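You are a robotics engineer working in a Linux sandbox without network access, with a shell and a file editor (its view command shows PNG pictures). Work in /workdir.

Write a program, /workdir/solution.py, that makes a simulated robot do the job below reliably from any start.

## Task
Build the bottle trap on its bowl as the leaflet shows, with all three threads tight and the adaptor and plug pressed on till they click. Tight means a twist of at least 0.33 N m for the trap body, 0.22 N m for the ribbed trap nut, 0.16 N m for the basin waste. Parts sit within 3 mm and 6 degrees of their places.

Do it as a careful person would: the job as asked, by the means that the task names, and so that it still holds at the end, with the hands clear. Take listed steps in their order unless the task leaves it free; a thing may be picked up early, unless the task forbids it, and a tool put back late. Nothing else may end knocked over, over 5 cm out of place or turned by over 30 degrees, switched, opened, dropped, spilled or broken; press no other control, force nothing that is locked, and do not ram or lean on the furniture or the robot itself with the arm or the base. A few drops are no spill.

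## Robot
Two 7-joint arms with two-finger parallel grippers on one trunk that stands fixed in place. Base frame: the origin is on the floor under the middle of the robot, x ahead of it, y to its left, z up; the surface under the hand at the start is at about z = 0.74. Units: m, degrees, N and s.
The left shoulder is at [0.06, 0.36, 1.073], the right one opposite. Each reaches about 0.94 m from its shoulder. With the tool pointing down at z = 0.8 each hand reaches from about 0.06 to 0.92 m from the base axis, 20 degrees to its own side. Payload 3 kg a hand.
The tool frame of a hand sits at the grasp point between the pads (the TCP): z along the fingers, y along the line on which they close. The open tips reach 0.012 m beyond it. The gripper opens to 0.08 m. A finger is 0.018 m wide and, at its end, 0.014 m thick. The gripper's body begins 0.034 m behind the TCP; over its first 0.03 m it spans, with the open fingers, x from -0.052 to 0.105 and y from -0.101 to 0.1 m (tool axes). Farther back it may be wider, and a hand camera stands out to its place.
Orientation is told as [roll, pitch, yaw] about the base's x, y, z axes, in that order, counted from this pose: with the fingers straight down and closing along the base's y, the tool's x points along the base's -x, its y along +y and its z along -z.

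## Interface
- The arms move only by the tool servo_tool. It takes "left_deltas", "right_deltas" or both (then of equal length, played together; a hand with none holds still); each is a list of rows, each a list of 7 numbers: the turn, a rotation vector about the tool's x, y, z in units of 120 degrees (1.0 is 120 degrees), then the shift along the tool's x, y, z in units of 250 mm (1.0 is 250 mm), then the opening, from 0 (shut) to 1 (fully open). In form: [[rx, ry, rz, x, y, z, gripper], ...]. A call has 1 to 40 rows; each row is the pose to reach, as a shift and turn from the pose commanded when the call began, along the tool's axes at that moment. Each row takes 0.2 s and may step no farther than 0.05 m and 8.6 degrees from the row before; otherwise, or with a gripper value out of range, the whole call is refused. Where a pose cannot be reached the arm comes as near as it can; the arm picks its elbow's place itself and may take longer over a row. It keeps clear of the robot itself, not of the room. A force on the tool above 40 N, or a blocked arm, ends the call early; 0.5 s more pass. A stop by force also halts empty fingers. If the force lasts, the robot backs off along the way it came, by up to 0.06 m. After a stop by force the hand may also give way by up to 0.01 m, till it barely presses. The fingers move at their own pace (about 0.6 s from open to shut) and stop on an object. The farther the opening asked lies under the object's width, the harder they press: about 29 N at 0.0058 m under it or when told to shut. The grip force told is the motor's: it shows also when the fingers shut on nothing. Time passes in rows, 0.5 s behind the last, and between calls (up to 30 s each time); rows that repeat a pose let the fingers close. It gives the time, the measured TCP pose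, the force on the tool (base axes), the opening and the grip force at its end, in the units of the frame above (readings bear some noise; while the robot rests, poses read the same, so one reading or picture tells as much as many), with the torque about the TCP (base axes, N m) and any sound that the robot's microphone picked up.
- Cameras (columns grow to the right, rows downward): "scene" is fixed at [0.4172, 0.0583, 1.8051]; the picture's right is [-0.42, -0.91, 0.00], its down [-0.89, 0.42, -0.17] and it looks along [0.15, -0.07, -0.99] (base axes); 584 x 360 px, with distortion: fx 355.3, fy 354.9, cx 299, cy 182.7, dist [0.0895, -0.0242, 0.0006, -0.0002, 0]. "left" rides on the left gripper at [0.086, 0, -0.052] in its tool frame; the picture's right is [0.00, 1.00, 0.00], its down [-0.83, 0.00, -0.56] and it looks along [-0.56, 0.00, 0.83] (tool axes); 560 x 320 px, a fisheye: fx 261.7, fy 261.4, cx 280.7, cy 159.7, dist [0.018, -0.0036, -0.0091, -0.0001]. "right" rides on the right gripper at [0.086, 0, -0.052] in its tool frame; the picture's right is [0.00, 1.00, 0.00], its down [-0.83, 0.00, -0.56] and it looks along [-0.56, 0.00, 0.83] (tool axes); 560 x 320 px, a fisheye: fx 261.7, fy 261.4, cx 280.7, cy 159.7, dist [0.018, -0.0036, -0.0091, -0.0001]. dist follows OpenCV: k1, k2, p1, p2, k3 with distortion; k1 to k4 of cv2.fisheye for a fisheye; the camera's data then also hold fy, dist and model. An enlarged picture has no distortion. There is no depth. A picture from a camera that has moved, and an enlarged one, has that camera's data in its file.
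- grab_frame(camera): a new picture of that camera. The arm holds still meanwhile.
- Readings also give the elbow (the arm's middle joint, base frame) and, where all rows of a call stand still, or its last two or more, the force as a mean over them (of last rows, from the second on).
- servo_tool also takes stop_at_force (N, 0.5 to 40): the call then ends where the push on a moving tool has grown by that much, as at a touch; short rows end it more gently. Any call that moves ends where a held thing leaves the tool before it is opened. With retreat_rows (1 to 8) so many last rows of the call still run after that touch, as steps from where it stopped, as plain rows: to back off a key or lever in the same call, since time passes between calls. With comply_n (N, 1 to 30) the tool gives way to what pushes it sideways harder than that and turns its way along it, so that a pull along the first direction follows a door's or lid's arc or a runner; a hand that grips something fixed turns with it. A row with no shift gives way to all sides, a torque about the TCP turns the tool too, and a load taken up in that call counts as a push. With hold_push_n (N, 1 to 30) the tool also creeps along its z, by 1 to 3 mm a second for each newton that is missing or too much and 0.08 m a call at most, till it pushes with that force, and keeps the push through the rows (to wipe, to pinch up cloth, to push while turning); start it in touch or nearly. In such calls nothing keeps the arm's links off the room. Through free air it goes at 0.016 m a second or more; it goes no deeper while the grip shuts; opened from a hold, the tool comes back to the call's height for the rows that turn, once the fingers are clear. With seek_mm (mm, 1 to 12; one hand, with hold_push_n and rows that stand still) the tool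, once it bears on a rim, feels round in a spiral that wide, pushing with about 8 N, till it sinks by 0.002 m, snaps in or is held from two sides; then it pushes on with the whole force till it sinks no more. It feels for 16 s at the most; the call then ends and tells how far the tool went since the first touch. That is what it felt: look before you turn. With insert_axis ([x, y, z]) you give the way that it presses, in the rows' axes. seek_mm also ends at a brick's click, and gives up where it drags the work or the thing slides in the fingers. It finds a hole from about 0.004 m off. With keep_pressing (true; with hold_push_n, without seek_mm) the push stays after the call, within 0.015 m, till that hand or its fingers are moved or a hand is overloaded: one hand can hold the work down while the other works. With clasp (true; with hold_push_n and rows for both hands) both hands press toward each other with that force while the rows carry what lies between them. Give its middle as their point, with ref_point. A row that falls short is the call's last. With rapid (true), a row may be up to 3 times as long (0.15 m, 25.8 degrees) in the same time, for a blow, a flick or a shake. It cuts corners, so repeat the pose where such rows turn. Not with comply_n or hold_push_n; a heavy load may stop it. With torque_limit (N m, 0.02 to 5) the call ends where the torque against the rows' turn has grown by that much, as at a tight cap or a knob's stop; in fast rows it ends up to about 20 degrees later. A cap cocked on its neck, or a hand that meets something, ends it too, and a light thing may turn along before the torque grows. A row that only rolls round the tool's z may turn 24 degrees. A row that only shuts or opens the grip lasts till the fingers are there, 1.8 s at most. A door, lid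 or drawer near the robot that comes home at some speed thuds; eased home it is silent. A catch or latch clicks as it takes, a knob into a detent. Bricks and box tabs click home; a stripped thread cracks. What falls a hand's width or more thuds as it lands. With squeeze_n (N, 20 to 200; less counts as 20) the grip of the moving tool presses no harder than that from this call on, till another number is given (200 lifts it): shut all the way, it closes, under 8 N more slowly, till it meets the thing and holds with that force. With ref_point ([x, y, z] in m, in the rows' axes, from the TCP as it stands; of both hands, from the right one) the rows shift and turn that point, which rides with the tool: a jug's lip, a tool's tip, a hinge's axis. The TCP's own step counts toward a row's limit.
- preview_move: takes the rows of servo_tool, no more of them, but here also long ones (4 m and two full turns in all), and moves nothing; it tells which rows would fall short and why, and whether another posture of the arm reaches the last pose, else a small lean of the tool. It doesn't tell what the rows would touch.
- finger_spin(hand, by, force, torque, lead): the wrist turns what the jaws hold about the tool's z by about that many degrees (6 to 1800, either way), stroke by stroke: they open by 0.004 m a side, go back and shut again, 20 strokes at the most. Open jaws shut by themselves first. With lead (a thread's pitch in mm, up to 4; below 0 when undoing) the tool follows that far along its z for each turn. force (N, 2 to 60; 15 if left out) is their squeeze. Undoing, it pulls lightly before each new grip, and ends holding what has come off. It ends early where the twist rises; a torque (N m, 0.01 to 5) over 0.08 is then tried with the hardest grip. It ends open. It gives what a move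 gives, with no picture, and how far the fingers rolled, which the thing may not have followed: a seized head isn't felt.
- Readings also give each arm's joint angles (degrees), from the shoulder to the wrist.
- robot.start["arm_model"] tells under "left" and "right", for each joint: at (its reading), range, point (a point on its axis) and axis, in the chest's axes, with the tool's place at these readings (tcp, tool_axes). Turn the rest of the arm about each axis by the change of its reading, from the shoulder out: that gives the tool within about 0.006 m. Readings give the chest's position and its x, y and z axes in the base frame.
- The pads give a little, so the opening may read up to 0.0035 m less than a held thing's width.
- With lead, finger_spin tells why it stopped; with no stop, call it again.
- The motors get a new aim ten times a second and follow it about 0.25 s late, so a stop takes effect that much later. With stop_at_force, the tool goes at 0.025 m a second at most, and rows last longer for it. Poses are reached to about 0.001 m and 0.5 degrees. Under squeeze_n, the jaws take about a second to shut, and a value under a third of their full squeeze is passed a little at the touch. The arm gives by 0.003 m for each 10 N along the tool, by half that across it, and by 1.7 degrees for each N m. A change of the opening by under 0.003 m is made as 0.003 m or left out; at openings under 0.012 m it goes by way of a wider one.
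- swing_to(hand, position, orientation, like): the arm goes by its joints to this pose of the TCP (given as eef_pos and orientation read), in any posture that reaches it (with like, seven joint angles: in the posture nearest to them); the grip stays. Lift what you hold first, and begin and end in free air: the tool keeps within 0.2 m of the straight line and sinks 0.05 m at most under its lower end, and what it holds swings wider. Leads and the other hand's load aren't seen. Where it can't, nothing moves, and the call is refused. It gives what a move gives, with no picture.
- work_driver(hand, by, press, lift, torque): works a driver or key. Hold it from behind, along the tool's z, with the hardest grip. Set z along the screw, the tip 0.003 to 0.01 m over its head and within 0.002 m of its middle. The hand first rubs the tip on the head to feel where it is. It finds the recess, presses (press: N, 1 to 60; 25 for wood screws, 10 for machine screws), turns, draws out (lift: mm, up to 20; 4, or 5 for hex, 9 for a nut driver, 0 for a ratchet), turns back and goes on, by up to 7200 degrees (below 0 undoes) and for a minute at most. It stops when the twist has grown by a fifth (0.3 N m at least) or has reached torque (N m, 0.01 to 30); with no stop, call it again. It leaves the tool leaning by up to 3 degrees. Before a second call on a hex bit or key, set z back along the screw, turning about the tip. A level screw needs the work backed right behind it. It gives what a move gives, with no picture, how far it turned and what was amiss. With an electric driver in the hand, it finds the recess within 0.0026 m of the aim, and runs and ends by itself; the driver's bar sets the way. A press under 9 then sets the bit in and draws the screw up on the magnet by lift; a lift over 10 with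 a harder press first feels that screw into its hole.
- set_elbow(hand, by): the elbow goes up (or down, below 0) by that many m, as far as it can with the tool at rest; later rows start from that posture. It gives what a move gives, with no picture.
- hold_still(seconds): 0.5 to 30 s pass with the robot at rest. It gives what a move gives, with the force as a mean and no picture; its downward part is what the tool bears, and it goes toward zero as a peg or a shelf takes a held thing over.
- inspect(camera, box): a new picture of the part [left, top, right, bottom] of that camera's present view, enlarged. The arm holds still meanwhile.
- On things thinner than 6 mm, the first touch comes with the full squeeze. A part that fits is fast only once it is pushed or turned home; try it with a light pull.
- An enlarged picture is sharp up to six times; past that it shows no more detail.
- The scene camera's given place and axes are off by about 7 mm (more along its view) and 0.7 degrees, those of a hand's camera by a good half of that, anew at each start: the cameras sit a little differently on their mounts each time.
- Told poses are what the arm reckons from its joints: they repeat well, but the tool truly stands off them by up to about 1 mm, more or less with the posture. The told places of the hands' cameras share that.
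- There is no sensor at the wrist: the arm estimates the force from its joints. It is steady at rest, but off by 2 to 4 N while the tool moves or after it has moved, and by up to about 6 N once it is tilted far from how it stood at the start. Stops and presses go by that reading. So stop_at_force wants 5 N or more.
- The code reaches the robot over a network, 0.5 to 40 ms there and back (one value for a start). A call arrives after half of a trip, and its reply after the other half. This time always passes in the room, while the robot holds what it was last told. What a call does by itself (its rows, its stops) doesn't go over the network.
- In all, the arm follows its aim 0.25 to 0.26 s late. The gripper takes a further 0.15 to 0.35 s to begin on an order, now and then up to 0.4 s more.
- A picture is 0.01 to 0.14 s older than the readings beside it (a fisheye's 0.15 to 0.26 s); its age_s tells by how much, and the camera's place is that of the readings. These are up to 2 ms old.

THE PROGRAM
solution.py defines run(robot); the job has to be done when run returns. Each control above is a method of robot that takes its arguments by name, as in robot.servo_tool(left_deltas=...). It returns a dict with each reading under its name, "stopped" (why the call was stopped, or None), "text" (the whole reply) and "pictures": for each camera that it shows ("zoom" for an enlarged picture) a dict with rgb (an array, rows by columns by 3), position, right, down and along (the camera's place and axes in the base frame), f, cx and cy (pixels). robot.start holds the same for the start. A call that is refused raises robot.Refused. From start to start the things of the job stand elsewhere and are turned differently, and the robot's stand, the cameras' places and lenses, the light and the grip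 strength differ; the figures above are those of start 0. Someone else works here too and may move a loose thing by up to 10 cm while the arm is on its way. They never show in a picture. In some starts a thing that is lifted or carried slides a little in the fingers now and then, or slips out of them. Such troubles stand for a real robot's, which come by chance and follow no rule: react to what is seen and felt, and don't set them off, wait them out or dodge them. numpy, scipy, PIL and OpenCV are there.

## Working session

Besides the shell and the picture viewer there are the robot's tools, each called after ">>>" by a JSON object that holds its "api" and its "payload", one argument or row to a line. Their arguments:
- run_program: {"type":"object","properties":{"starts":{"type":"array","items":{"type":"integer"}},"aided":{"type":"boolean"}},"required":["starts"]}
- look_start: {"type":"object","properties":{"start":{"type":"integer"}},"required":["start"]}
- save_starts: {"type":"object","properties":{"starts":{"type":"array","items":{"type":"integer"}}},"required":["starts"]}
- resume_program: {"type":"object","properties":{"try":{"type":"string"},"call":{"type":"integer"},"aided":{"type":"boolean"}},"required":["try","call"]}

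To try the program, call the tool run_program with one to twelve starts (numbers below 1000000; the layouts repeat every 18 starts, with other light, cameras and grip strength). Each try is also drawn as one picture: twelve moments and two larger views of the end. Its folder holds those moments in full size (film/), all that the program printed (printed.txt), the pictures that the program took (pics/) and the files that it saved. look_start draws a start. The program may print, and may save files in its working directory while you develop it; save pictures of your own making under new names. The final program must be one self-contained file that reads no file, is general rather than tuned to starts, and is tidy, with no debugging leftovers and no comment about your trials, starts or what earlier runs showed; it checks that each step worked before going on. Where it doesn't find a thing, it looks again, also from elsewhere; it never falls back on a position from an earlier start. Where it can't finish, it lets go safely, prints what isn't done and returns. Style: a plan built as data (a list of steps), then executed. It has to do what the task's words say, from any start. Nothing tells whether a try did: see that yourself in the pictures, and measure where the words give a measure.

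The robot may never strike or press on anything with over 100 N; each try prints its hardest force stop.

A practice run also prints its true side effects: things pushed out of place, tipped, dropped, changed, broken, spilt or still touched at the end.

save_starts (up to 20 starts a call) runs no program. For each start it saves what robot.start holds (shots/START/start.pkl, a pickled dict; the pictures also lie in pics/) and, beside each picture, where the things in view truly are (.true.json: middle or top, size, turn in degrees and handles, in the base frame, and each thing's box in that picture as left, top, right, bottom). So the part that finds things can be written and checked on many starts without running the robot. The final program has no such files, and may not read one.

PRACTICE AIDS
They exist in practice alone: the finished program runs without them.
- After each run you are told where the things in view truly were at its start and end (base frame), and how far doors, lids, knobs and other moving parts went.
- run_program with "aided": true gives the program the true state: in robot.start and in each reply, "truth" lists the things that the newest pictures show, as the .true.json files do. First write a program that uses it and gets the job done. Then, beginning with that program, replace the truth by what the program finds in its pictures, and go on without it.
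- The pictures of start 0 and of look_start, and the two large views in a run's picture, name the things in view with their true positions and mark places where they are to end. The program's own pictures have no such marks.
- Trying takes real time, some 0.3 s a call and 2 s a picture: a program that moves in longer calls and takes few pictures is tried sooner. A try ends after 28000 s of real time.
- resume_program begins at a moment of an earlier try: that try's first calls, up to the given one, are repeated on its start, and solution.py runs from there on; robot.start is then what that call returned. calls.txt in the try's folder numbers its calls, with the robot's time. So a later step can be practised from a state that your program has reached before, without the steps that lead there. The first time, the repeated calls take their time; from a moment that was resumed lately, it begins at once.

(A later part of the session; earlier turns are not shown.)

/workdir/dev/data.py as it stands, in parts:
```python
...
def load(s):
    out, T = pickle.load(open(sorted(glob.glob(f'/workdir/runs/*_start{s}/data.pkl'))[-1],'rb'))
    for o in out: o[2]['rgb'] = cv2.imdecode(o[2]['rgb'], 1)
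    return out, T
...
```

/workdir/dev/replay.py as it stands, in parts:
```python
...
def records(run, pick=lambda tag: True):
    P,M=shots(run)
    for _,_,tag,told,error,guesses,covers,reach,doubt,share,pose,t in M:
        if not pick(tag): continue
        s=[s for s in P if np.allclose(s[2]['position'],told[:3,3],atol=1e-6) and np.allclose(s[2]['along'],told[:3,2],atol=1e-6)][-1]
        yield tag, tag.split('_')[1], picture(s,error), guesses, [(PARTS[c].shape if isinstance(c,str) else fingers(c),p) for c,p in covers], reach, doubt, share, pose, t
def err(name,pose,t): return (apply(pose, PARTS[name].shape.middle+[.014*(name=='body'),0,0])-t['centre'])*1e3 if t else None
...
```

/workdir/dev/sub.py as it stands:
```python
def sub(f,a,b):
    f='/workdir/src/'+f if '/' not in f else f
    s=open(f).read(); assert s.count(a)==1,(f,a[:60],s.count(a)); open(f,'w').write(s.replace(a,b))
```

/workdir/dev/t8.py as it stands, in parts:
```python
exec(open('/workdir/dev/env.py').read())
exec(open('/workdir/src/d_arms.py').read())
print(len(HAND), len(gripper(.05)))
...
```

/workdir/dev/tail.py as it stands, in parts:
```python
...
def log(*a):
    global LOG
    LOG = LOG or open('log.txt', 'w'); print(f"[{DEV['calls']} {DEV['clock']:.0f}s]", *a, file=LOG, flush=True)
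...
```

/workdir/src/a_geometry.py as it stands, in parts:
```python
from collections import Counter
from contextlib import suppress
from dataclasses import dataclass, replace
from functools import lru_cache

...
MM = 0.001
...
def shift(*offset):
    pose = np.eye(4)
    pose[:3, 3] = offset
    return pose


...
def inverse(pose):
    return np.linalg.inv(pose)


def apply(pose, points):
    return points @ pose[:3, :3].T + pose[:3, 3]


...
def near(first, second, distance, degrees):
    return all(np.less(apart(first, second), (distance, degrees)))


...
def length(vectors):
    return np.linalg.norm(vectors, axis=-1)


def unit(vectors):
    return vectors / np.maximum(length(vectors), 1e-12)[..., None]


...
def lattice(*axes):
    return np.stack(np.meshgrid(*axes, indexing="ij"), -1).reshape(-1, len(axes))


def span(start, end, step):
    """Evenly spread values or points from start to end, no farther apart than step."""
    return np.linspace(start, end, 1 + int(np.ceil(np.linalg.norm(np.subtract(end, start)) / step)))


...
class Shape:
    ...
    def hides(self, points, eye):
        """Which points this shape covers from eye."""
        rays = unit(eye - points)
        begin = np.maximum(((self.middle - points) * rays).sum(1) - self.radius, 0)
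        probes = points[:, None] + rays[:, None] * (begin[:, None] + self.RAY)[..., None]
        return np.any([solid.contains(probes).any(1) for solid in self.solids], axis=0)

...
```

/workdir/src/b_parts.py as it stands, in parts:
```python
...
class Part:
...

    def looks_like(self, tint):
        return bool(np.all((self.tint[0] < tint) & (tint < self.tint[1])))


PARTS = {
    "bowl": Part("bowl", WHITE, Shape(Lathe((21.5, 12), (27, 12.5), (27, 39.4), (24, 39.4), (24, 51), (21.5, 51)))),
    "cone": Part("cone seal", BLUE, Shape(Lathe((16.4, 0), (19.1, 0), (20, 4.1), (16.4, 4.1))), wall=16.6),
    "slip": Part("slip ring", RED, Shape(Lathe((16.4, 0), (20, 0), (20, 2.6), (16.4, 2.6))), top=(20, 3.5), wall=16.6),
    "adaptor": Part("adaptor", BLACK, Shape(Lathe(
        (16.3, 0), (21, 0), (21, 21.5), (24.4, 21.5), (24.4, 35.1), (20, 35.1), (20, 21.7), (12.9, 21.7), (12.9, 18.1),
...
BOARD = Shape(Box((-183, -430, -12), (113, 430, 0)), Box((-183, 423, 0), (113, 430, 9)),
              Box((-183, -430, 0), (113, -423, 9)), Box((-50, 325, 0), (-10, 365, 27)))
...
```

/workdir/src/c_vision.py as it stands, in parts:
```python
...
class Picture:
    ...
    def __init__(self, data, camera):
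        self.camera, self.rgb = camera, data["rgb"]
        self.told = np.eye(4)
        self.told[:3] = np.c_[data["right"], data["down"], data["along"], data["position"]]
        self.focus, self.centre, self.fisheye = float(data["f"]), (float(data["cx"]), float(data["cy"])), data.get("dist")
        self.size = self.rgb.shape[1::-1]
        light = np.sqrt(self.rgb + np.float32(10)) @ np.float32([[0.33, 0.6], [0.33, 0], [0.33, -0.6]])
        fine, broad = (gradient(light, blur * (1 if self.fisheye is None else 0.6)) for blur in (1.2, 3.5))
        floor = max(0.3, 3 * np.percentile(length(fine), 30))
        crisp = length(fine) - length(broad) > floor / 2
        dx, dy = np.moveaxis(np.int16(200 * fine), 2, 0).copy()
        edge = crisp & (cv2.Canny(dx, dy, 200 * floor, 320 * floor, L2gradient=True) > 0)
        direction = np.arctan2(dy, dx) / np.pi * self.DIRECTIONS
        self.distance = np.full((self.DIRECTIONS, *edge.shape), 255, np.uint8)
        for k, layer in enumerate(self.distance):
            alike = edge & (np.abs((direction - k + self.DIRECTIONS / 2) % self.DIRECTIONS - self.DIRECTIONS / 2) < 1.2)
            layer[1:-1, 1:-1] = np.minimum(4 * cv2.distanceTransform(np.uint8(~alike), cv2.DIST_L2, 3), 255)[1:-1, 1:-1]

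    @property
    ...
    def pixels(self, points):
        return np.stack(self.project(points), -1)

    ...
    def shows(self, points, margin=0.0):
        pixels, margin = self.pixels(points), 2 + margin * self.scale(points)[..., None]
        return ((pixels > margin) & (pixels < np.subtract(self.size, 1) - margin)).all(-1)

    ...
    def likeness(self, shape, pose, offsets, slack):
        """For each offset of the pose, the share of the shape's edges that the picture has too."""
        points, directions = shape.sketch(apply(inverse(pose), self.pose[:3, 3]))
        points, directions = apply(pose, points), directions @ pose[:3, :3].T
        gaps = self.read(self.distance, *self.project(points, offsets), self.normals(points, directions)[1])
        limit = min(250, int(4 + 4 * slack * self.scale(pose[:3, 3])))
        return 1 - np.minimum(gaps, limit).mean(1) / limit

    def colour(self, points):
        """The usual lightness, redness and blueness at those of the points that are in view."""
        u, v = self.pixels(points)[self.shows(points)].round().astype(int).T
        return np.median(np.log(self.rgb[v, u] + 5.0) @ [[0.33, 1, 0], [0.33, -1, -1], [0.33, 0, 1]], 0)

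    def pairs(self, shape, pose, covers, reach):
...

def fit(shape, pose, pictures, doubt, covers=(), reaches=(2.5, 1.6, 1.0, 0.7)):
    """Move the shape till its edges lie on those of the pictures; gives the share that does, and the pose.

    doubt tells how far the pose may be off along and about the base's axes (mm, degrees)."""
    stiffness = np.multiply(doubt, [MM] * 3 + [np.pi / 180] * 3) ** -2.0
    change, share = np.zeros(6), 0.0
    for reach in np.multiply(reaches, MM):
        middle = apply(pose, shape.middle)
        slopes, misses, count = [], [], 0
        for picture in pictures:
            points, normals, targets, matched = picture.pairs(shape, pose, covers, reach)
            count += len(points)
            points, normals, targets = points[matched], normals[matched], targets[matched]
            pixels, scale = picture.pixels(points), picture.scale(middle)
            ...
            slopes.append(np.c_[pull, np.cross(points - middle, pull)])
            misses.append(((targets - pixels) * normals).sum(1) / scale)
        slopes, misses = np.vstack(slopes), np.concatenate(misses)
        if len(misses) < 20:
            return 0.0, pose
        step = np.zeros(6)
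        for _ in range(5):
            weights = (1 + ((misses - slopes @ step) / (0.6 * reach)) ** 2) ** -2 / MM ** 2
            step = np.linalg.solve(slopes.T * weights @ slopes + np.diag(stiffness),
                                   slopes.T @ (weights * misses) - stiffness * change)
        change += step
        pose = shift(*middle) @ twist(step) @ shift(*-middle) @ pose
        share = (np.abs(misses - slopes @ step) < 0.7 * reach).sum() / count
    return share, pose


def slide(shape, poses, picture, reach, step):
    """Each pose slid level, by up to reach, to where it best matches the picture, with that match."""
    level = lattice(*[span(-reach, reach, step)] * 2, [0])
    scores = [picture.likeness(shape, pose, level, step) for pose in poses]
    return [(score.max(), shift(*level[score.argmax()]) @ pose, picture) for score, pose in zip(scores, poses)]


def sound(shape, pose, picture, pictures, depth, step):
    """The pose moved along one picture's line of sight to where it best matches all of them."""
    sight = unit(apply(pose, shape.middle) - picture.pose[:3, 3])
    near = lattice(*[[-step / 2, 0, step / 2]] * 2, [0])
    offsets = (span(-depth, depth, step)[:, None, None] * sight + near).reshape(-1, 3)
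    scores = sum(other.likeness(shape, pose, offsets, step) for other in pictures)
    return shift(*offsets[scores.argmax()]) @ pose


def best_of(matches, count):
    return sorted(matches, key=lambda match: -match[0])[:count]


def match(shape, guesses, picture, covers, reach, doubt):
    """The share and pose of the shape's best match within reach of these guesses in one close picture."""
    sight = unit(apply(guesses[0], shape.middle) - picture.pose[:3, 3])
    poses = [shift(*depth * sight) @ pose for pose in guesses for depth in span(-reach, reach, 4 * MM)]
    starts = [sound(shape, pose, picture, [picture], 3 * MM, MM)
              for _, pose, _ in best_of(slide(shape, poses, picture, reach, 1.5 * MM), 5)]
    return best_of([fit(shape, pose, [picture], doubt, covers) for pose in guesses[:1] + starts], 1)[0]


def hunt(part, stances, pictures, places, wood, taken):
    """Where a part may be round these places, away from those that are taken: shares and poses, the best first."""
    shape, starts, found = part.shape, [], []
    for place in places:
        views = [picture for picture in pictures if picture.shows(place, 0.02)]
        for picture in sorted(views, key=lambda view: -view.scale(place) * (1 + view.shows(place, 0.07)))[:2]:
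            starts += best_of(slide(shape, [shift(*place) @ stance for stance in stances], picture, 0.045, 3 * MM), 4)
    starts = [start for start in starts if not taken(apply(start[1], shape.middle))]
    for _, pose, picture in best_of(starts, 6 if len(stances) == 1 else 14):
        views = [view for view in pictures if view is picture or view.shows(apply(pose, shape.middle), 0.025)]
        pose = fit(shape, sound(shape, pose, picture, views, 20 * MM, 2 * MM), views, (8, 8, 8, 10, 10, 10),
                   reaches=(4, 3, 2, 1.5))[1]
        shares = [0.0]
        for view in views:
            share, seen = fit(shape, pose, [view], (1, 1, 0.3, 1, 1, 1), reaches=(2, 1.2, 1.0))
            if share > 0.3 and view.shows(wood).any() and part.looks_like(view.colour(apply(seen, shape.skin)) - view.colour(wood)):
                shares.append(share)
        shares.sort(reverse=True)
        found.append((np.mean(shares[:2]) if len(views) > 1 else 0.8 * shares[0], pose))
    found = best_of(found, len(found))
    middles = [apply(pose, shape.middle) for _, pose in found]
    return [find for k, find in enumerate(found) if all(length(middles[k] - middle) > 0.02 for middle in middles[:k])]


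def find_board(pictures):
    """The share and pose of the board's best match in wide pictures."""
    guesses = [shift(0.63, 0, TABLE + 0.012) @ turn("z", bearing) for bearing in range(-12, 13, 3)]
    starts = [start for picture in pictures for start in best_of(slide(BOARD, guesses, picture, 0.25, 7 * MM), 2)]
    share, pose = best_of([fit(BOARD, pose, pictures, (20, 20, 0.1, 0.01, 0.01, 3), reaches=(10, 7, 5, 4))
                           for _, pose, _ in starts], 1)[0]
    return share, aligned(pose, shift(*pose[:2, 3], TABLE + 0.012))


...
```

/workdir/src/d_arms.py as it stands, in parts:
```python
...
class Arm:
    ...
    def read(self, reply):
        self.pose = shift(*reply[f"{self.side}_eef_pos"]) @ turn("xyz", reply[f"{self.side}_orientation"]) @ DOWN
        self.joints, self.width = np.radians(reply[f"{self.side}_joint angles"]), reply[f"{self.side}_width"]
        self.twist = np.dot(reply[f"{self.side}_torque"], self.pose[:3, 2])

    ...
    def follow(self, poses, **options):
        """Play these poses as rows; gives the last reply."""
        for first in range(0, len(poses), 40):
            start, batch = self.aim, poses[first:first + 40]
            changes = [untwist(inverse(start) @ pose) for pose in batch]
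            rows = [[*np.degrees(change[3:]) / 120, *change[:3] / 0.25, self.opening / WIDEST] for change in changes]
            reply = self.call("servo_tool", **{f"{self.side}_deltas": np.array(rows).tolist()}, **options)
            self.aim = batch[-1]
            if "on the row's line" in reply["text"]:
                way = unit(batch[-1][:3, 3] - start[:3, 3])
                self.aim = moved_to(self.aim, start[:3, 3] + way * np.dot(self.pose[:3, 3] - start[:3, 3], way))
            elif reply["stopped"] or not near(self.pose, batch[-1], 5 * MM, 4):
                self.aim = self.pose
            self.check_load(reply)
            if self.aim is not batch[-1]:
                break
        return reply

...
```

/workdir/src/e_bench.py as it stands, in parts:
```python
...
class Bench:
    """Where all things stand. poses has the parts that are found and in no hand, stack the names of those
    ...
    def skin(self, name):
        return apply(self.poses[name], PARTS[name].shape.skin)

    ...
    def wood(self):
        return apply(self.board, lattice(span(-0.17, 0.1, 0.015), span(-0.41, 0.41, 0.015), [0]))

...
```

```bash
cd /workdir && cat > dev/r2.py <<'E'
exec(open('/workdir/dev/replay.py').read())
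for run in ('028_start0','028_start4','029_start3','029_start8'):
    try: st=pickle.load(open(f'/workdir/runs/{run}/state1.pkl','rb'))
    except Exception as e: print(e); continue
    B=Bench(); B.__dict__.update(st['bench'])
    for tag,n,p,g,c,reach,d,share,pose,t in records(run, lambda tag:'bowl' not in tag):
        S=PARTS[n].shape; eye=p.pose[:3,3]
        pts=apply(pose,S.skin)[::3]
        seen=p.shows(pts)&~S.hides(S.skin[::3],apply(inverse(pose),eye))
        for o,pl in c: seen[seen]=~o.hides(apply(inverse(pl),pts[seen]),apply(inverse(pl),eye))
        nw=p.shows(B.wood()).sum()
        own=p.colour(pts[seen]); wood=p.colour(B.wood()) if nw else own*np.nan
        e=err(n,pose,t)
        print(run[4:],tag,'%.2f'%share,'e%.0f'%length(e),'nw',nw,'own',np.round(own*100).astype(int),'rel',np.round(np.nan_to_num(own-wood)*100).astype(int), '' if PARTS[n].looks_like(own-wood) else 'NO')
E
python3 dev/r2.py | sed 's/  */ /g'
```

```text
start0 ov025_slip 0.99 e1 nw 34 own [400 75 -22] rel [-35 60 3] 
start0 ov026_body 0.74 e1 nw 156 own [545 1 -8] rel [ 26 -12 19] 
start0 ov027_plug 0.96 e1 nw 49 own [454 5 -10] rel [ 2 -5 11] 
start0 ov028_seal 0.93 e1 nw 62 own [348 11 -17] rel [-116 -2 8] 
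start0 ov029_seal 0.92 e1 nw 66 own [351 12 -20] rel [-115 -1 5] 
start0 ov030_seal 0.80 e1 nw 142 own [345 11 -14] rel [-135 -3 13] 
start0 ov032_seal 0.81 e1 nw 152 own [350 10 -13] rel [-134 -3 10] 
start0 ov034_seal 0.85 e1 nw 151 own [360 9 -15] rel [-133 -4 10] 
start0 ov036_seal 0.86 e1 nw 103 own [408 3 -5] rel [-85 -10 21] 
start0 ov037_dip 0.91 e1 nw 71 own [441 -2 0] rel [-20 -14 24] 
start0 ov038_dip 0.70 e1 nw 291 own [427 -3 0] rel [-60 -16 26] 
start0 ov040_dip 0.89 e1 nw 108 own [442 -1 -1] rel [-48 -14 25] 
start0 ov041_body 0.73 e1 nw 173 own [549 0 -6] rel [ 22 -13 22] 
start0 ov042_body 0.71 e1 nw 523 own [519 10 -19] rel [-11 0 4] NO
start0 ov044_body 0.81 e1 nw 394 own [525 8 -18] rel [ 0 -3 8] 
start4 ov025_slip 0.98 e1 nw 37 own [368 80 -33] rel [-50 63 0] 
start4 ov026_seal 0.95 e1 nw 64 own [316 14 -25] rel [-124 -1 5] 
start4 ov027_pipe 0.82 e1 nw 176 own [468 8 -18] rel [-20 -6 11] 
start4 ov028_body 0.68 e0 nw 137 own [495 6 -14] rel [ 1 -6 11] 
start4 ov029_plug 0.91 e0 nw 61 own [424 10 -21] rel [ 0 -5 8] 
start4 ov030_nut 0.84 e1 nw 12 own [458 7 -18] rel [24 -6 10] 
start4 ov031_seal 0.90 e1 nw 71 own [335 11 -22] rel [-126 -1 5] 
start4 ov032_seal 0.93 e1 nw 73 own [336 12 -24] rel [-129 0 2] 
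start4 ov033_seal 0.78 e1 nw 180 own [301 12 -23] rel [-192 0 4] 
start4 ov035_seal 0.81 e0 nw 110 own [375 8 -17] rel [-111 -5 10] 
start4 ov036_dip 0.89 e1 nw 67 own [402 4 -11] rel [-78 -10 18] 
start4 ov037_dip 0.00 e86 nw 66 own [473 13 -27] rel [-18 0 1] NO
start4 ov038_dip 0.88 e1 nw 66 own [418 4 -11] rel [-25 -8 14] 
start4 ov039_dip 0.79 e2 nw 561 own [393 6 -15] rel [-62 -5 10] 
start4 ov041_dip 0.84 e2 nw 138 own [418 5 -13] rel [-22 -8 14] 
start4 ov042_body 0.78 e1 nw 193 own [493 7 -15] rel [16 -5 10] 
start4 ov043_body 0.75 e1 nw 259 own [466 10 -21] rel [-12 -2 5] 
start4 ov045_body 0.74 e1 nw 260 own [459 10 -21] rel [-5 -2 5] 
start3 ov025_slip 0.99 e1 nw 42 own [385 66 -11] rel [-45 64 5] 
start3 ov026_plug 0.90 e1 nw 68 own [453 -6 -1] rel [ 4 -6 11] 
start3 ov027_dip 0.85 e2 nw 0 own [419 -8 4] rel [0 0 0] NO
start3 ov028_seal 0.92 e2 nw 68 own [357 5 -10] rel [-113 -1 8] 
start3 ov029_seal 0.92 e2 nw 74 own [362 6 -11] rel [-108 -1 6] 
start3 ov030_seal 0.79 e2 nw 137 own [370 0 0] rel [-114 -7 19] 
start3 ov032_seal 0.82 e1 nw 107 own [417 0 -3] rel [-71 -8 17] 
start3 ov033_dip 0.81 e2 nw 0 own [405 -8 4] rel [0 0 0] NO
start3 ov034_dip 0.63 e2 nw 0 own [425 -6 -1] rel [0 0 0] NO
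start3 ov035_dip 0.85 e1 nw 0 own [424 0 -3] rel [0 0 0] NO
start3 ov036_dip 0.72 e2 nw 247 own [445 -6 5] rel [-39 -13 24] 
start3 ov038_dip 0.89 e1 nw 108 own [454 -5 4] rel [-41 -13 23] 
start3 ov039_pipe 0.92 e1 nw 205 own [461 -7 0] rel [ 5 -8 16] 
start3 ov040_pipe 0.67 e1 nw 385 own [469 -6 0] rel [10 -7 15] 
start3 ov041_body 0.81 e2 nw 99 own [489 -4 -4] rel [34 -6 12] 
start3 ov042_body 0.75 e2 nw 213 own [451 -4 -7] rel [-21 -4 8] 
start3 ov043_body 0.77 e2 nw 330 own [446 -4 -7] rel [-20 -1 2] NO
start3 ov044_dip 0.71 e2 nw 330 own [416 -7 0] rel [-50 -5 9] 
start3 ov045_body 0.79 e2 nw 395 own [462 -5 -4] rel [-5 -6 11] 
start3 ov046_body 0.73 e2 nw 187 own [516 -2 0] rel [19 -9 18] 
start3 ov047_body 0.72 e2 nw 186 own [507 -2 0] rel [17 -9 18] 
start3 ov048_pipe 0.92 e1 nw 181 own [460 -6 -2] rel [ 2 -8 16] 
start3 ov049_pipe 0.62 e1 nw 595 own [469 -8 2] rel [ 7 -9 18] 
start3 ov050_body 0.41 e0 nw 595 own [469 -8 1] rel [ 7 -9 17] 
start3 ov051_pipe 0.61 e1 nw 487 own [469 -8 3] rel [ 7 -9 19] 
start3 ov052_body 0.47 e0 nw 487 own [472 -7 1] rel [10 -8 17] 
start3 ov053_pipe 0.84 e1 nw 177 own [463 -8 1] rel [-3 -9 18] 
start3 ov054_cone 0.98 e1 nw 55 own [387 -49 50] rel [-46 -50 67] 
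start3 ov055_cone 0.98 e0 nw 48 own [396 -29 43] rel [-60 -37 62] 
start3 ov056_cone 0.99 e1 nw 54 own [366 -48 50] rel [-69 -50 66] 
start3 ov057_cone 0.78 e2 nw 177 own [404 -63 61] rel [-71 -65 78] 
start3 ov058_pipe 0.77 e1 nw 177 own [480 -8 2] rel [ 4 -10 19] 
start3 ov059_cone 0.83 e2 nw 318 own [397 -55 56] rel [-69 -57 73] 
start3 ov060_pipe 0.75 e1 nw 318 own [466 -8 2] rel [ 0 -10 20] 
start3 ov061_cone 0.91 e38 nw 120 own [467 -8 0] rel [-4 -8 14] NO
start3 ov062_slip 0.99 e1 nw 44 own [381 68 -11] rel [-43 67 5] 
start3 ov063_slip 0.72 e2 nw 225 own [379 70 -4] rel [-94 69 12] 
start3 ov064_pipe 0.58 e1 nw 225 own [427 -8 4] rel [-46 -10 20] NO
start3 ov065_slip 0.69 e4 nw 203 own [386 38 -2] rel [-90 37 14] 
start3 ov066_pipe 0.56 e1 nw 203 own [428 -9 4] rel [-47 -10 21] NO
start3 ov067_slip 0.61 e5 nw 151 own [386 62 -4] rel [-92 60 13] 
start3 ov068_pipe 0.44 e2 nw 151 own [480 -9 5] rel [ 2 -10 21] 
start3 ov069_slip 0.65 e2 nw 60 own [384 59 -5] rel [-93 58 10] 
start3 ov070_pipe 0.52 e0 nw 60 own [479 -9 5] rel [ 1 -10 21] 
start3 ov071_slip 0.57 e13 nw 499 own [378 52 -7] rel [-92 51 10] 
start3 ov072_pipe 0.64 e1 nw 499 own [442 -9 3] rel [-27 -10 20] 
start8 ov025_slip 0.97 e1 nw 38 own [418 82 -29] rel [-51 60 2] 
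start8 ov026_seal 0.94 e2 nw 68 own [367 17 -22] rel [-103 -2 7] 
start8 ov027_body 0.70 e1 nw 182 own [489 9 -15] rel [25 -8 15] 
start8 ov028_plug 0.93 e1 nw 57 own [475 13 -17] rel [ 9 -5 9] 
start8 ov029_seal 0.91 e2 nw 71 own [358 15 -23] rel [-113 0 5] 
start8 ov030_seal 0.85 e2 nw 76 own [350 16 -25] rel [-117 1 5] 
start8 ov031_seal 0.77 e2 nw 142 own [367 13 -16] rel [-97 -3 14] 
start8 ov033_seal 0.81 e1 nw 111 own [352 10 -13] rel [-119 -7 16] 
start8 ov034_dip 0.90 e1 nw 71 own [447 3 -6] rel [-20 -12 22] 
start8 ov035_dip 0.74 e1 nw 294 own [441 3 -6] rel [-33 -14 24] 
start8 ov037_dip 0.87 e2 nw 120 own [431 3 -6] rel [-39 -13 24] 
start8 ov038_body 0.74 e1 nw 396 own [494 10 -16] rel [ 5 -6 13] 
start8 ov039_body 0.64 e1 nw 543 own [448 11 -17] rel [-27 -6 13] 
start8 ov040_dip 0.66 e5 nw 543 own [433 9 -12] rel [-41 -8 18] 
start8 ov041_body 0.66 e1 nw 411 own [452 11 -19] rel [-15 -4 9] 
start8 ov042_body 0.68 e2 nw 412 own [467 11 -18] rel [-15 -4 9] 
start8 ov043_body 0.78 e1 nw 179 own [482 7 -13] rel [ 1 -9 17] 
start8 ov044_pipe 0.88 e2 nw 187 own [498 6 -11] rel [ 21 -10 17] 
start8 ov045_pipe 0.65 e1 nw 463 own [507 5 -10] rel [ 29 -11 20] 
start8 ov046_body 0.45 e2 nw 463 own [480 7 -11] rel [ 2 -9 18] 
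start8 ov047_pipe 0.72 e2 nw 374 own [494 5 -10] rel [ 28 -11 20] 
start8 ov048_body 0.54 e2 nw 374 own [477 7 -12] rel [ 11 -10 18] 
start8 ov049_pipe 0.78 e2 nw 155 own [488 6 -11] rel [ 1 -11 18] 
start8 ov050_cone 0.97 e1 nw 48 own [415 -30 40] rel [-40 -46 69] 
start8 ov051_cone 0.79 e2 nw 198 own [444 -6 18] rel [-41 -23 48] 
start8 ov052_pipe 0.70 e1 nw 198 own [478 6 -11] rel [ -7 -11 19] 
start8 ov053_cone 0.95 e1 nw 105 own [432 -18 30] rel [-49 -34 59] 
start8 ov054_slip 0.96 e2 nw 35 own [403 80 -27] rel [-31 62 3] 
start8 ov055_slip 0.64 e2 nw 119 own [411 78 -20] rel [-71 62 11] 
start8 ov056_pipe 0.67 e2 nw 119 own [485 6 -10] rel [ 3 -10 20] 
start8 ov057_slip 0.64 e17 nw 125 own [488 25 -13] rel [ 3 9 17] NO
start8 ov058_pipe 0.61 e1 nw 125 own [486 6 -10] rel [ 1 -10 20] 
start8 ov059_slip 0.66 e38 nw 408 own [359 75 -25] rel [-108 62 0] 
start8 ov060_pipe 0.76 e2 nw 408 own [464 11 -17] rel [-4 -3 8] 
start8 ov061_slip 0.85 e155 nw 202 own [404 -1 7] rel [-76 -16 36] NO
start8 ov062_nut 0.97 e1 nw 49 own [475 11 -16] rel [20 -6 12] 
start8 ov063_nut 0.69 e1 nw 417 own [474 11 -16] rel [-2 -5 12] 
start8 ov064_pipe 0.79 e2 nw 417 own [422 9 -15] rel [-54 -6 13] NO
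start8 ov065_nut 0.68 e1 nw 509 own [496 10 -14] rel [17 -5 13] 
start8 ov066_pipe 0.74 e2 nw 509 own [438 10 -16] rel [-42 -5 12] 
start8 ov067_nut 0.76 e2 nw 510 own [484 10 -15] rel [ 8 -5 13] 
start8 ov068_pipe 0.77 e2 nw 510 own [434 10 -16] rel [-42 -5 12] 
start8 ov069_nut 0.71 e1 nw 441 own [481 10 -15] rel [ 5 -5 14] 
start8 ov070_pipe 0.86 e3 nw 441 own [430 9 -16] rel [-46 -6 13] NO
start8 ov071_nut 0.73 e2 nw 453 own [485 10 -16] rel [ 7 -5 12] 
start8 ov072_pipe 0.70 e3 nw 453 own [432 10 -16] rel [-45 -5 13] NO
start8 ov073_nut 0.64 e2 nw 218 own [458 12 -22] rel [ 4 -2 4] NO
start8 ov074_nut 0.66 e1 nw 223 own [467 12 -21] rel [-3 -2 4] NO
start8 ov075_nut 0.71 e1 nw 115 own [498 6 -10] rel [ 17 -10 18] 
start8 ov076_adaptor 0.73 e1 nw 68 own [350 13 -20] rel [-117 -3 11] 
start8 ov077_adaptor 0.52 e1 nw 308 own [349 8 -8] rel [-114 -8 21] 
start8 ov078_pipe 0.59 e0 nw 308 own [443 6 -13] rel [-20 -10 17] 
start8 ov079_adaptor 0.78 e1 nw 124 own [360 8 -11] rel [-115 -8 19] 
start8 ov080_adaptor 0.78 e1 nw 124 own [370 8 -11] rel [-114 -8 18] 
```

```bash
cd /workdir && cp -r src dev/src_ctx4
cat dev/sub.py; cat dev/plan18.py; cat > dev/e1.py <<'E'
exec(open('dev/sub.py').read())
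V='src/c_vision.py'
sub(V,'''        self.size = self.rgb.shape[1::-1]
''','''        self.size = self.rgb.shape[1::-1]
        self.tints = cv2.blur(np.log(self.rgb + np.float32(5)) @ np.float32([[0.33, 1, 0], [0.33, -1, -1], [0.33, 0, 1]]), (3, 3))
''')
sub(V,'''        edge = crisp & (cv2.Canny(dx, dy, 200 * floor, 320 * floor, L2gradient=True) > 0)
        direction = np.arctan2(dy, dx) / np.pi * self.DIRECTIONS
        self.distance = np.full((self.DIRECTIONS, *edge.shape), 255, np.uint8)
        for k, layer in enumerate(self.distance):
            alike = edge & (np.abs((direction - k + self.DIRECTIONS / 2) % self.DIRECTIONS - self.DIRECTIONS / 2) < 1.2)
            layer[1:-1, 1:-1] = np.minimum(4 * cv2.distanceTransform(np.uint8(~alike), cv2.DIST_L2, 3), 255)[1:-1, 1:-1]
''','''        self.edge = crisp & (cv2.Canny(dx, dy, 200 * floor, 320 * floor, L2gradient=True) > 0)
        self.direction = np.arctan2(dy, dx) / np.pi * self.DIRECTIONS
        self.distance = self.distances(self.edge)

    def distances(self, edge):
        layers, half = np.full((self.DIRECTIONS, *edge.shape), 255, np.uint8), self.DIRECTIONS / 2
        for k, layer in enumerate(layers):
            alike = edge & (np.abs((self.direction - k + half) % self.DIRECTIONS - half) < 1.2)
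            layer[1:-1, 1:-1] = np.minimum(4 * cv2.distanceTransform(np.uint8(~alike), cv2.DIST_L2, 3), 255)[1:-1, 1:-1]
        return layers

    def only(self, part, wood):
        """The picture with just the edges that border on the part's colour."""
        picture, coloured = copy(self), np.uint8(part.looks_like(self.tints - self.colour(wood)))
        picture.distance = self.distances(self.edge & (cv2.dilate(coloured, np.ones((7, 7))) > 0))
        return picture
''')
sub(V,'''        """The usual lightness, redness and blueness at those of the points that are in view."""
        u, v = self.pixels(points)[self.shows(points)].round().astype(int).T
        return np.median(np.log(self.rgb[v, u] + 5.0) @ [[0.33, 1, 0], [0.33, -1, -1], [0.33, 0, 1]], 0)
''','''        """The usual lightness, redness and blueness at those of the points that are in view, else all over."""
        u, v = self.pixels(points)[self.shows(points)].round().astype(int).T
        return np.median(self.tints[v, u] if len(u) > 5 else self.tints[::8, ::8].reshape(-1, 3), 0)
''')
sub(V,'''def fit(shape, pose, pictures, doubt, covers=(), reaches=(2.5, 1.6, 1.0, 0.7)):
    """Move the shape till its edges lie on those of the pictures; gives the share that does, and the pose.

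    doubt tells how far the pose may be off along and about the base's axes (mm, degrees)."""
    stiffness = np.multiply(doubt, [MM] * 3 + [np.pi / 180] * 3) ** -2.0
''','''def firmness(shifts, turns, frame=np.eye(4)):
    """How hard a fit holds on to a pose that may be off by so many mm along, and degrees about, the frame's axes."""
    axes = np.kron(np.eye(2), frame[:3, :3])
    return axes * np.r_[np.full(3, shifts) * MM, np.radians(np.full(3, turns))] ** -2.0 @ axes.T


def fit(shape, pose, pictures, stiffness, covers=(), reaches=(2.5, 1.6, 1.0, 0.7)):
    """Move the shape till its edges lie on those of the pictures; gives the share that does, and the pose."""
''')
sub(V,'''slopes + np.diag(stiffness),
                                   slopes.T @ (weights * misses) - stiffness * change)''','''slopes + stiffness, slopes.T @ (weights * misses) - stiffness @ change)''')
s=open(V).read()
a=s.index('def slide('); b=s.index('def sound(')
s=s[:a]+'''def level(reach, step):
    """Level offsets of up to reach."""
    return lattice(*[span(-reach, reach, step)] * 2, [0])


def slide(shape, poses, picture, offsets, slack):
    """Each pose moved by the offset at which it best matches the picture, with that match."""
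    scores = [picture.likeness(shape, pose, offsets, slack) for pose in poses]
    return [(score.max(), shift(*offsets[score.argmax()]) @ pose, picture) for score, pose in zip(scores, poses)]


'''+s[b:]
a=s.index('def match('); b=s.index('def hunt(')
s=s[:a]+'''def depths(shape, pose, picture, reach):
    """The pose moved nearer and farther along the picture's line of sight."""
    sight = unit(apply(pose, shape.middle) - picture.pose[:3, 3])
    return [shift(*depth * sight) @ pose for depth in sorted(span(-reach, reach, 3 * MM), key=abs)]


def match(shape, guesses, picture, covers, offsets, stiffness):
    """The share and pose of the shape's best match in one close picture, from these guesses moved by these offsets."""
    starts = [pose for _, pose, _ in best_of(slide(shape, guesses, picture, offsets, 1.5 * MM), 6)]
    return best_of([fit(shape, pose, [picture], stiffness, covers) for pose in guesses[:1] + starts], 1)[0]


'''+s[b:]
open(V,'w').write(s)
sub(V,'''    near = lattice(*[[-step / 2, 0, step / 2]] * 2, [0])
    offsets = (span(-depth, depth, step)[:, None, None] * sight + near).reshape(-1, 3)''','''    offsets = (span(-depth, depth, step)[:, None, None] * sight + level(step / 2, step / 2)).reshape(-1, 3)''')
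sub(V,'''            starts += best_of(slide(shape, [shift(*place) @ stance for stance in stances], picture, 0.045, 3 * MM), 4)''',
'''            poses = [shift(*place) @ stance for stance in stances]
            starts += best_of(slide(shape, poses, picture, level(0.045, 3 * MM), 3 * MM), 4)''')
sub(V,"views, (8, 8, 8, 10, 10, 10),\n                   reaches","views, firmness(8, 10), reaches")
sub(V,"(1, 1, 0.3, 1, 1, 1)","firmness((1, 1, 0.3), 1)")
sub(V,"if share > 0.3 and view.shows(wood).any() and part","if share > 0.3 and part")
sub(V,'''    starts = [start for picture in pictures for start in best_of(slide(BOARD, guesses, picture, 0.25, 7 * MM), 2)]
    share, pose = best_of([fit(BOARD, pose, pictures, (20, 20, 0.1, 0.01, 0.01, 3), reaches=(10, 7, 5, 4))''','''    starts = [start for picture in pictures
              for start in best_of(slide(BOARD, guesses, picture, level(0.25, 7 * MM), 7 * MM), 2)]
    share, pose = best_of([fit(BOARD, pose, pictures, firmness((20, 20, 0.1), (0.01, 0.01, 3)), reaches=(10, 7, 5, 4))''')
sub('src/a_geometry.py','from contextlib import suppress\n','from contextlib import suppress\nfrom copy import copy\n')
sub('src/b_parts.py','''    def looks_like(self, tint):
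        return bool(np.all((self.tint[0] < tint) & (tint < self.tint[1])))''','''    def looks_like(self, tints):
        return ((self.tint[0] < tints) & (tints < self.tint[1])).all(-1)''')
A='src/d_arms.py'
sub(A,'''            elif reply["stopped"] or not near(self.pose, batch[-1], 5 * MM, 4):''','''            elif reply["stopped"] or "out of reach" in reply["text"]:''')
E
python3 dev/e1.py; grep -h -B1 -A1 "out of reach" runs/02*/printed.txt | cut -c1-330 | head
```

```text
def sub(f,a,b):
    f='/workdir/src/'+f if '/' not in f else f
    s=open(f).read(); assert s.count(a)==1,(f,a[:60],s.count(a)); open(f,'w').write(s.replace(a,b))
import sys, glob, json, pickle, time
for f in sorted(glob.glob('/workdir/src/[a-z]_*.py')): exec(compile(open(f).read(), f, 'exec'))
np.set_printoptions(suppress=True, linewidth=200, precision=2)
TRUE = dict(bowl='trap bowl', seal='bowl seal', dip='dip tube', body='trap body', pipe='inlet pipe', cone='cone seal', slip='slip ring', nut='ribbed trap nut', adaptor='waste adaptor', waste='basin waste', plug='click plug')
class Fake:
    def __init__(s, start): s.start = start
def truth(s):
    T={}
    for f in glob.glob(f'/workdir/shots/{s}/pics/*.true.json'):
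        d=json.load(open(f))
        if isinstance(d,dict): d=d.get('things',d.get('truth',d))
        for t in d: T[t['name']]=t
    return T
def setup(s, side=1):
    T=truth(s); F=Fitter(Fake(pickle.load(open(f'/workdir/shots/{s}/start.pkl','rb')))); B=F.bench
    B.board=shift(*T['trap bowl']['centre'][:2],.752)
    L=T.get('bottle trap leaflet'); B.leaflet=shift(L["centre"][0]-.09,L['centre'][1],.74) if L else shift(B.board[0,3]+.17,B.board[1,3],.74)
    for n,tn in TRUE.items():
        S=PARTS[n].shape
        if n in('seal','cone','slip'): B.poses[n]=raised(B.board@PEGS[['seal','cone','slip'].index(n)].place,.009); continue
        t=T[tn]; c=np.array(t['centre'])
        if n=='body': B.poses[n]=shift(*c[:2],.7803)@turn('z',t['yaw'])@turn('x',90*side)@turn('z',-9*side)@shift(-.014,0,-.038)
        elif t['tilt']<3: B.poses[n]=shift(*c[:2],t['foot_top_z'][0])
        else: B.poses[n]=shift(*c)@turn('y',t['tilt']*np.sign(c[0]-B.board[0,3]))@shift(*-S.middle)
    return F
if __name__=='__main__':
  for s in map(int,sys.argv[1:]):
    F=setup(s); B=F.bench; line=f'{s}: '; t0=time.time()
    for st in PLAN:
        if isinstance(st,Clear):
            for n in B.loose():
                p=apply(inverse(B.board),B.skin(n))/MM
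                if np.any((length(p[:,:2])<st.radius)&(p[:,2]>st.height)):
                    spot=B.free_spot(B.middle(n)); c=F.choose(n,spot); line+=f'[clear {n} {c and (c[0].side[0],c[1].lean)} {spot[:2,3]-B.board[:2,3]}] '; B.poses[n]=spot
        if isinstance(st,Put):
            seat=B.seat(st.onto,st.height); c=F.choose(st.name,seat)
            if c is None: line+='NONE->'; c=F.choose(st.name,None)
            line+=f"{st.name}:{c[0].side[0]}{c[1].lean or ''} " if c else f'{st.name}:FAIL '
            if st.name=='body':
                F2=setup(s,-1); F2.bench.poses['pipe']=B.poses['pipe']; c=F2.choose('body',seat); line+=f"({c[0].side[0]}{c[1].lean}) " if c else '(FAIL) '
            B.poses[st.name]=seat@turn('z',-90); B.stack.append(st.name)
        if isinstance(st,(Screw,Press)):
            B.poses[st.name]=B.seat('bowl',st.height)@turn('z',-90)
            F.travel=lambda *a: None
            def ci(arm,name,pose,grip):
                global line; arm.engaged=True; line+=f'hold:{arm.side[0]}{np.degrees(np.arctan2(*grip.on(pose)[1::-1,2])):.0f} '
            F.close_in=ci
            try:
                if isinstance(st,Screw) and st.against: F.steady(st.against,(21,9))
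                a,g=F.stand_over(st.name,PARTS[st.name].top,[a for a in F.arms if not a.engaged]); line+=a.side[0].upper()+' '
                if isinstance(st,Screw): F.stand_over(st.name,st.band,[a])
            except Mishap as m: line+=f'<{m}> '
            for a in F.arms: a.engaged=False
    print(line,'%.0fs'%(time.time()-t0),flush=True)
   TRUE click plug [0.551, 0.383, 0.769] yaw 106.0 tilt 0 [0.752, 0.786]
mv l [0.6649 0.0545 0.9002] [-3.3, 10.2, 87.2] w0.0 g0.0 F[ 0.4 -0.4 -0.6] T[0.14, 0.06, 0.07] t407.0 left hand out of reach, approached as far as the arm can: row 1 (row 1: joint 7 at its end (1 is at the shoulder); short by 0.0 m and 0.0 degrees) | stops so far: 2, the hardest at 56 N
   TRUE click plug [0.551, 0.383, 0.769] yaw 106.0 tilt 0 [0.752, 0.786]
mv l [0.6648 0.0544 0.9003] [-3.3, 10.2, 87.2] w0.0 g0.0 F[ 0.2 -0.5 -0.5] T[0.14, 0.06, 0.07] t407.7 left hand out of reach, approached as far as the arm can: row 1 (row 1: joint 7 at its end (1 is at the shoulder); short by 0.0 m and 0.0 degrees) | stops so far: 2, the hardest at 56 N
   TRUE click plug [0.551, 0.383, 0.769] yaw 106.0 tilt 0 [0.752, 0.786]
mv l [0.6648 0.0544 0.9003] [-3.3, 10.2, 87.2] w0.0702 g0.1 F[ 0.2 -0.4 -0.5] T[0.13, 0.06, 0.07] t409.6 stops so far: 2, the hardest at 56 N
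mv l [0.6657 0.0453 0.9217] [-3.3, 10.3, 87.7] w0.0702 g0.0 F[-0.2 -0.1 -0.9] T[0.04, -0.04, -0.1] t410.3 left hand out of reach, approached as far as the arm can: row 1 (row 1: joint 7 at its end (1 is at the shoulder); short by 0.012 m and 1.0 degrees) | stops so far: 2, the hardest at 56 N
   TRUE basin waste [0.68, -0.002, 0.944] yaw -153.0 tilt 4 [0.917, 0.97]
   TRUE click plug [0.551, 0.383, 0.769] yaw 106.0 tilt 0 [0.752, 0.786]
mv l [0.6657 0.0454 0.9217] [-3.3, 10.2, 87.7] w0.0702 g0.1 F[-0.4  0.3 -1.2] T[-0.09, -0.1, -0.04] t411.1 left hand out of reach, approached as far as the arm can: row 1 (row 1: joint 7 at its end (1 is at the shoulder); short by 0.01 m and 8.0 degrees) | stops so far: 2, the hardest at 56 N
```

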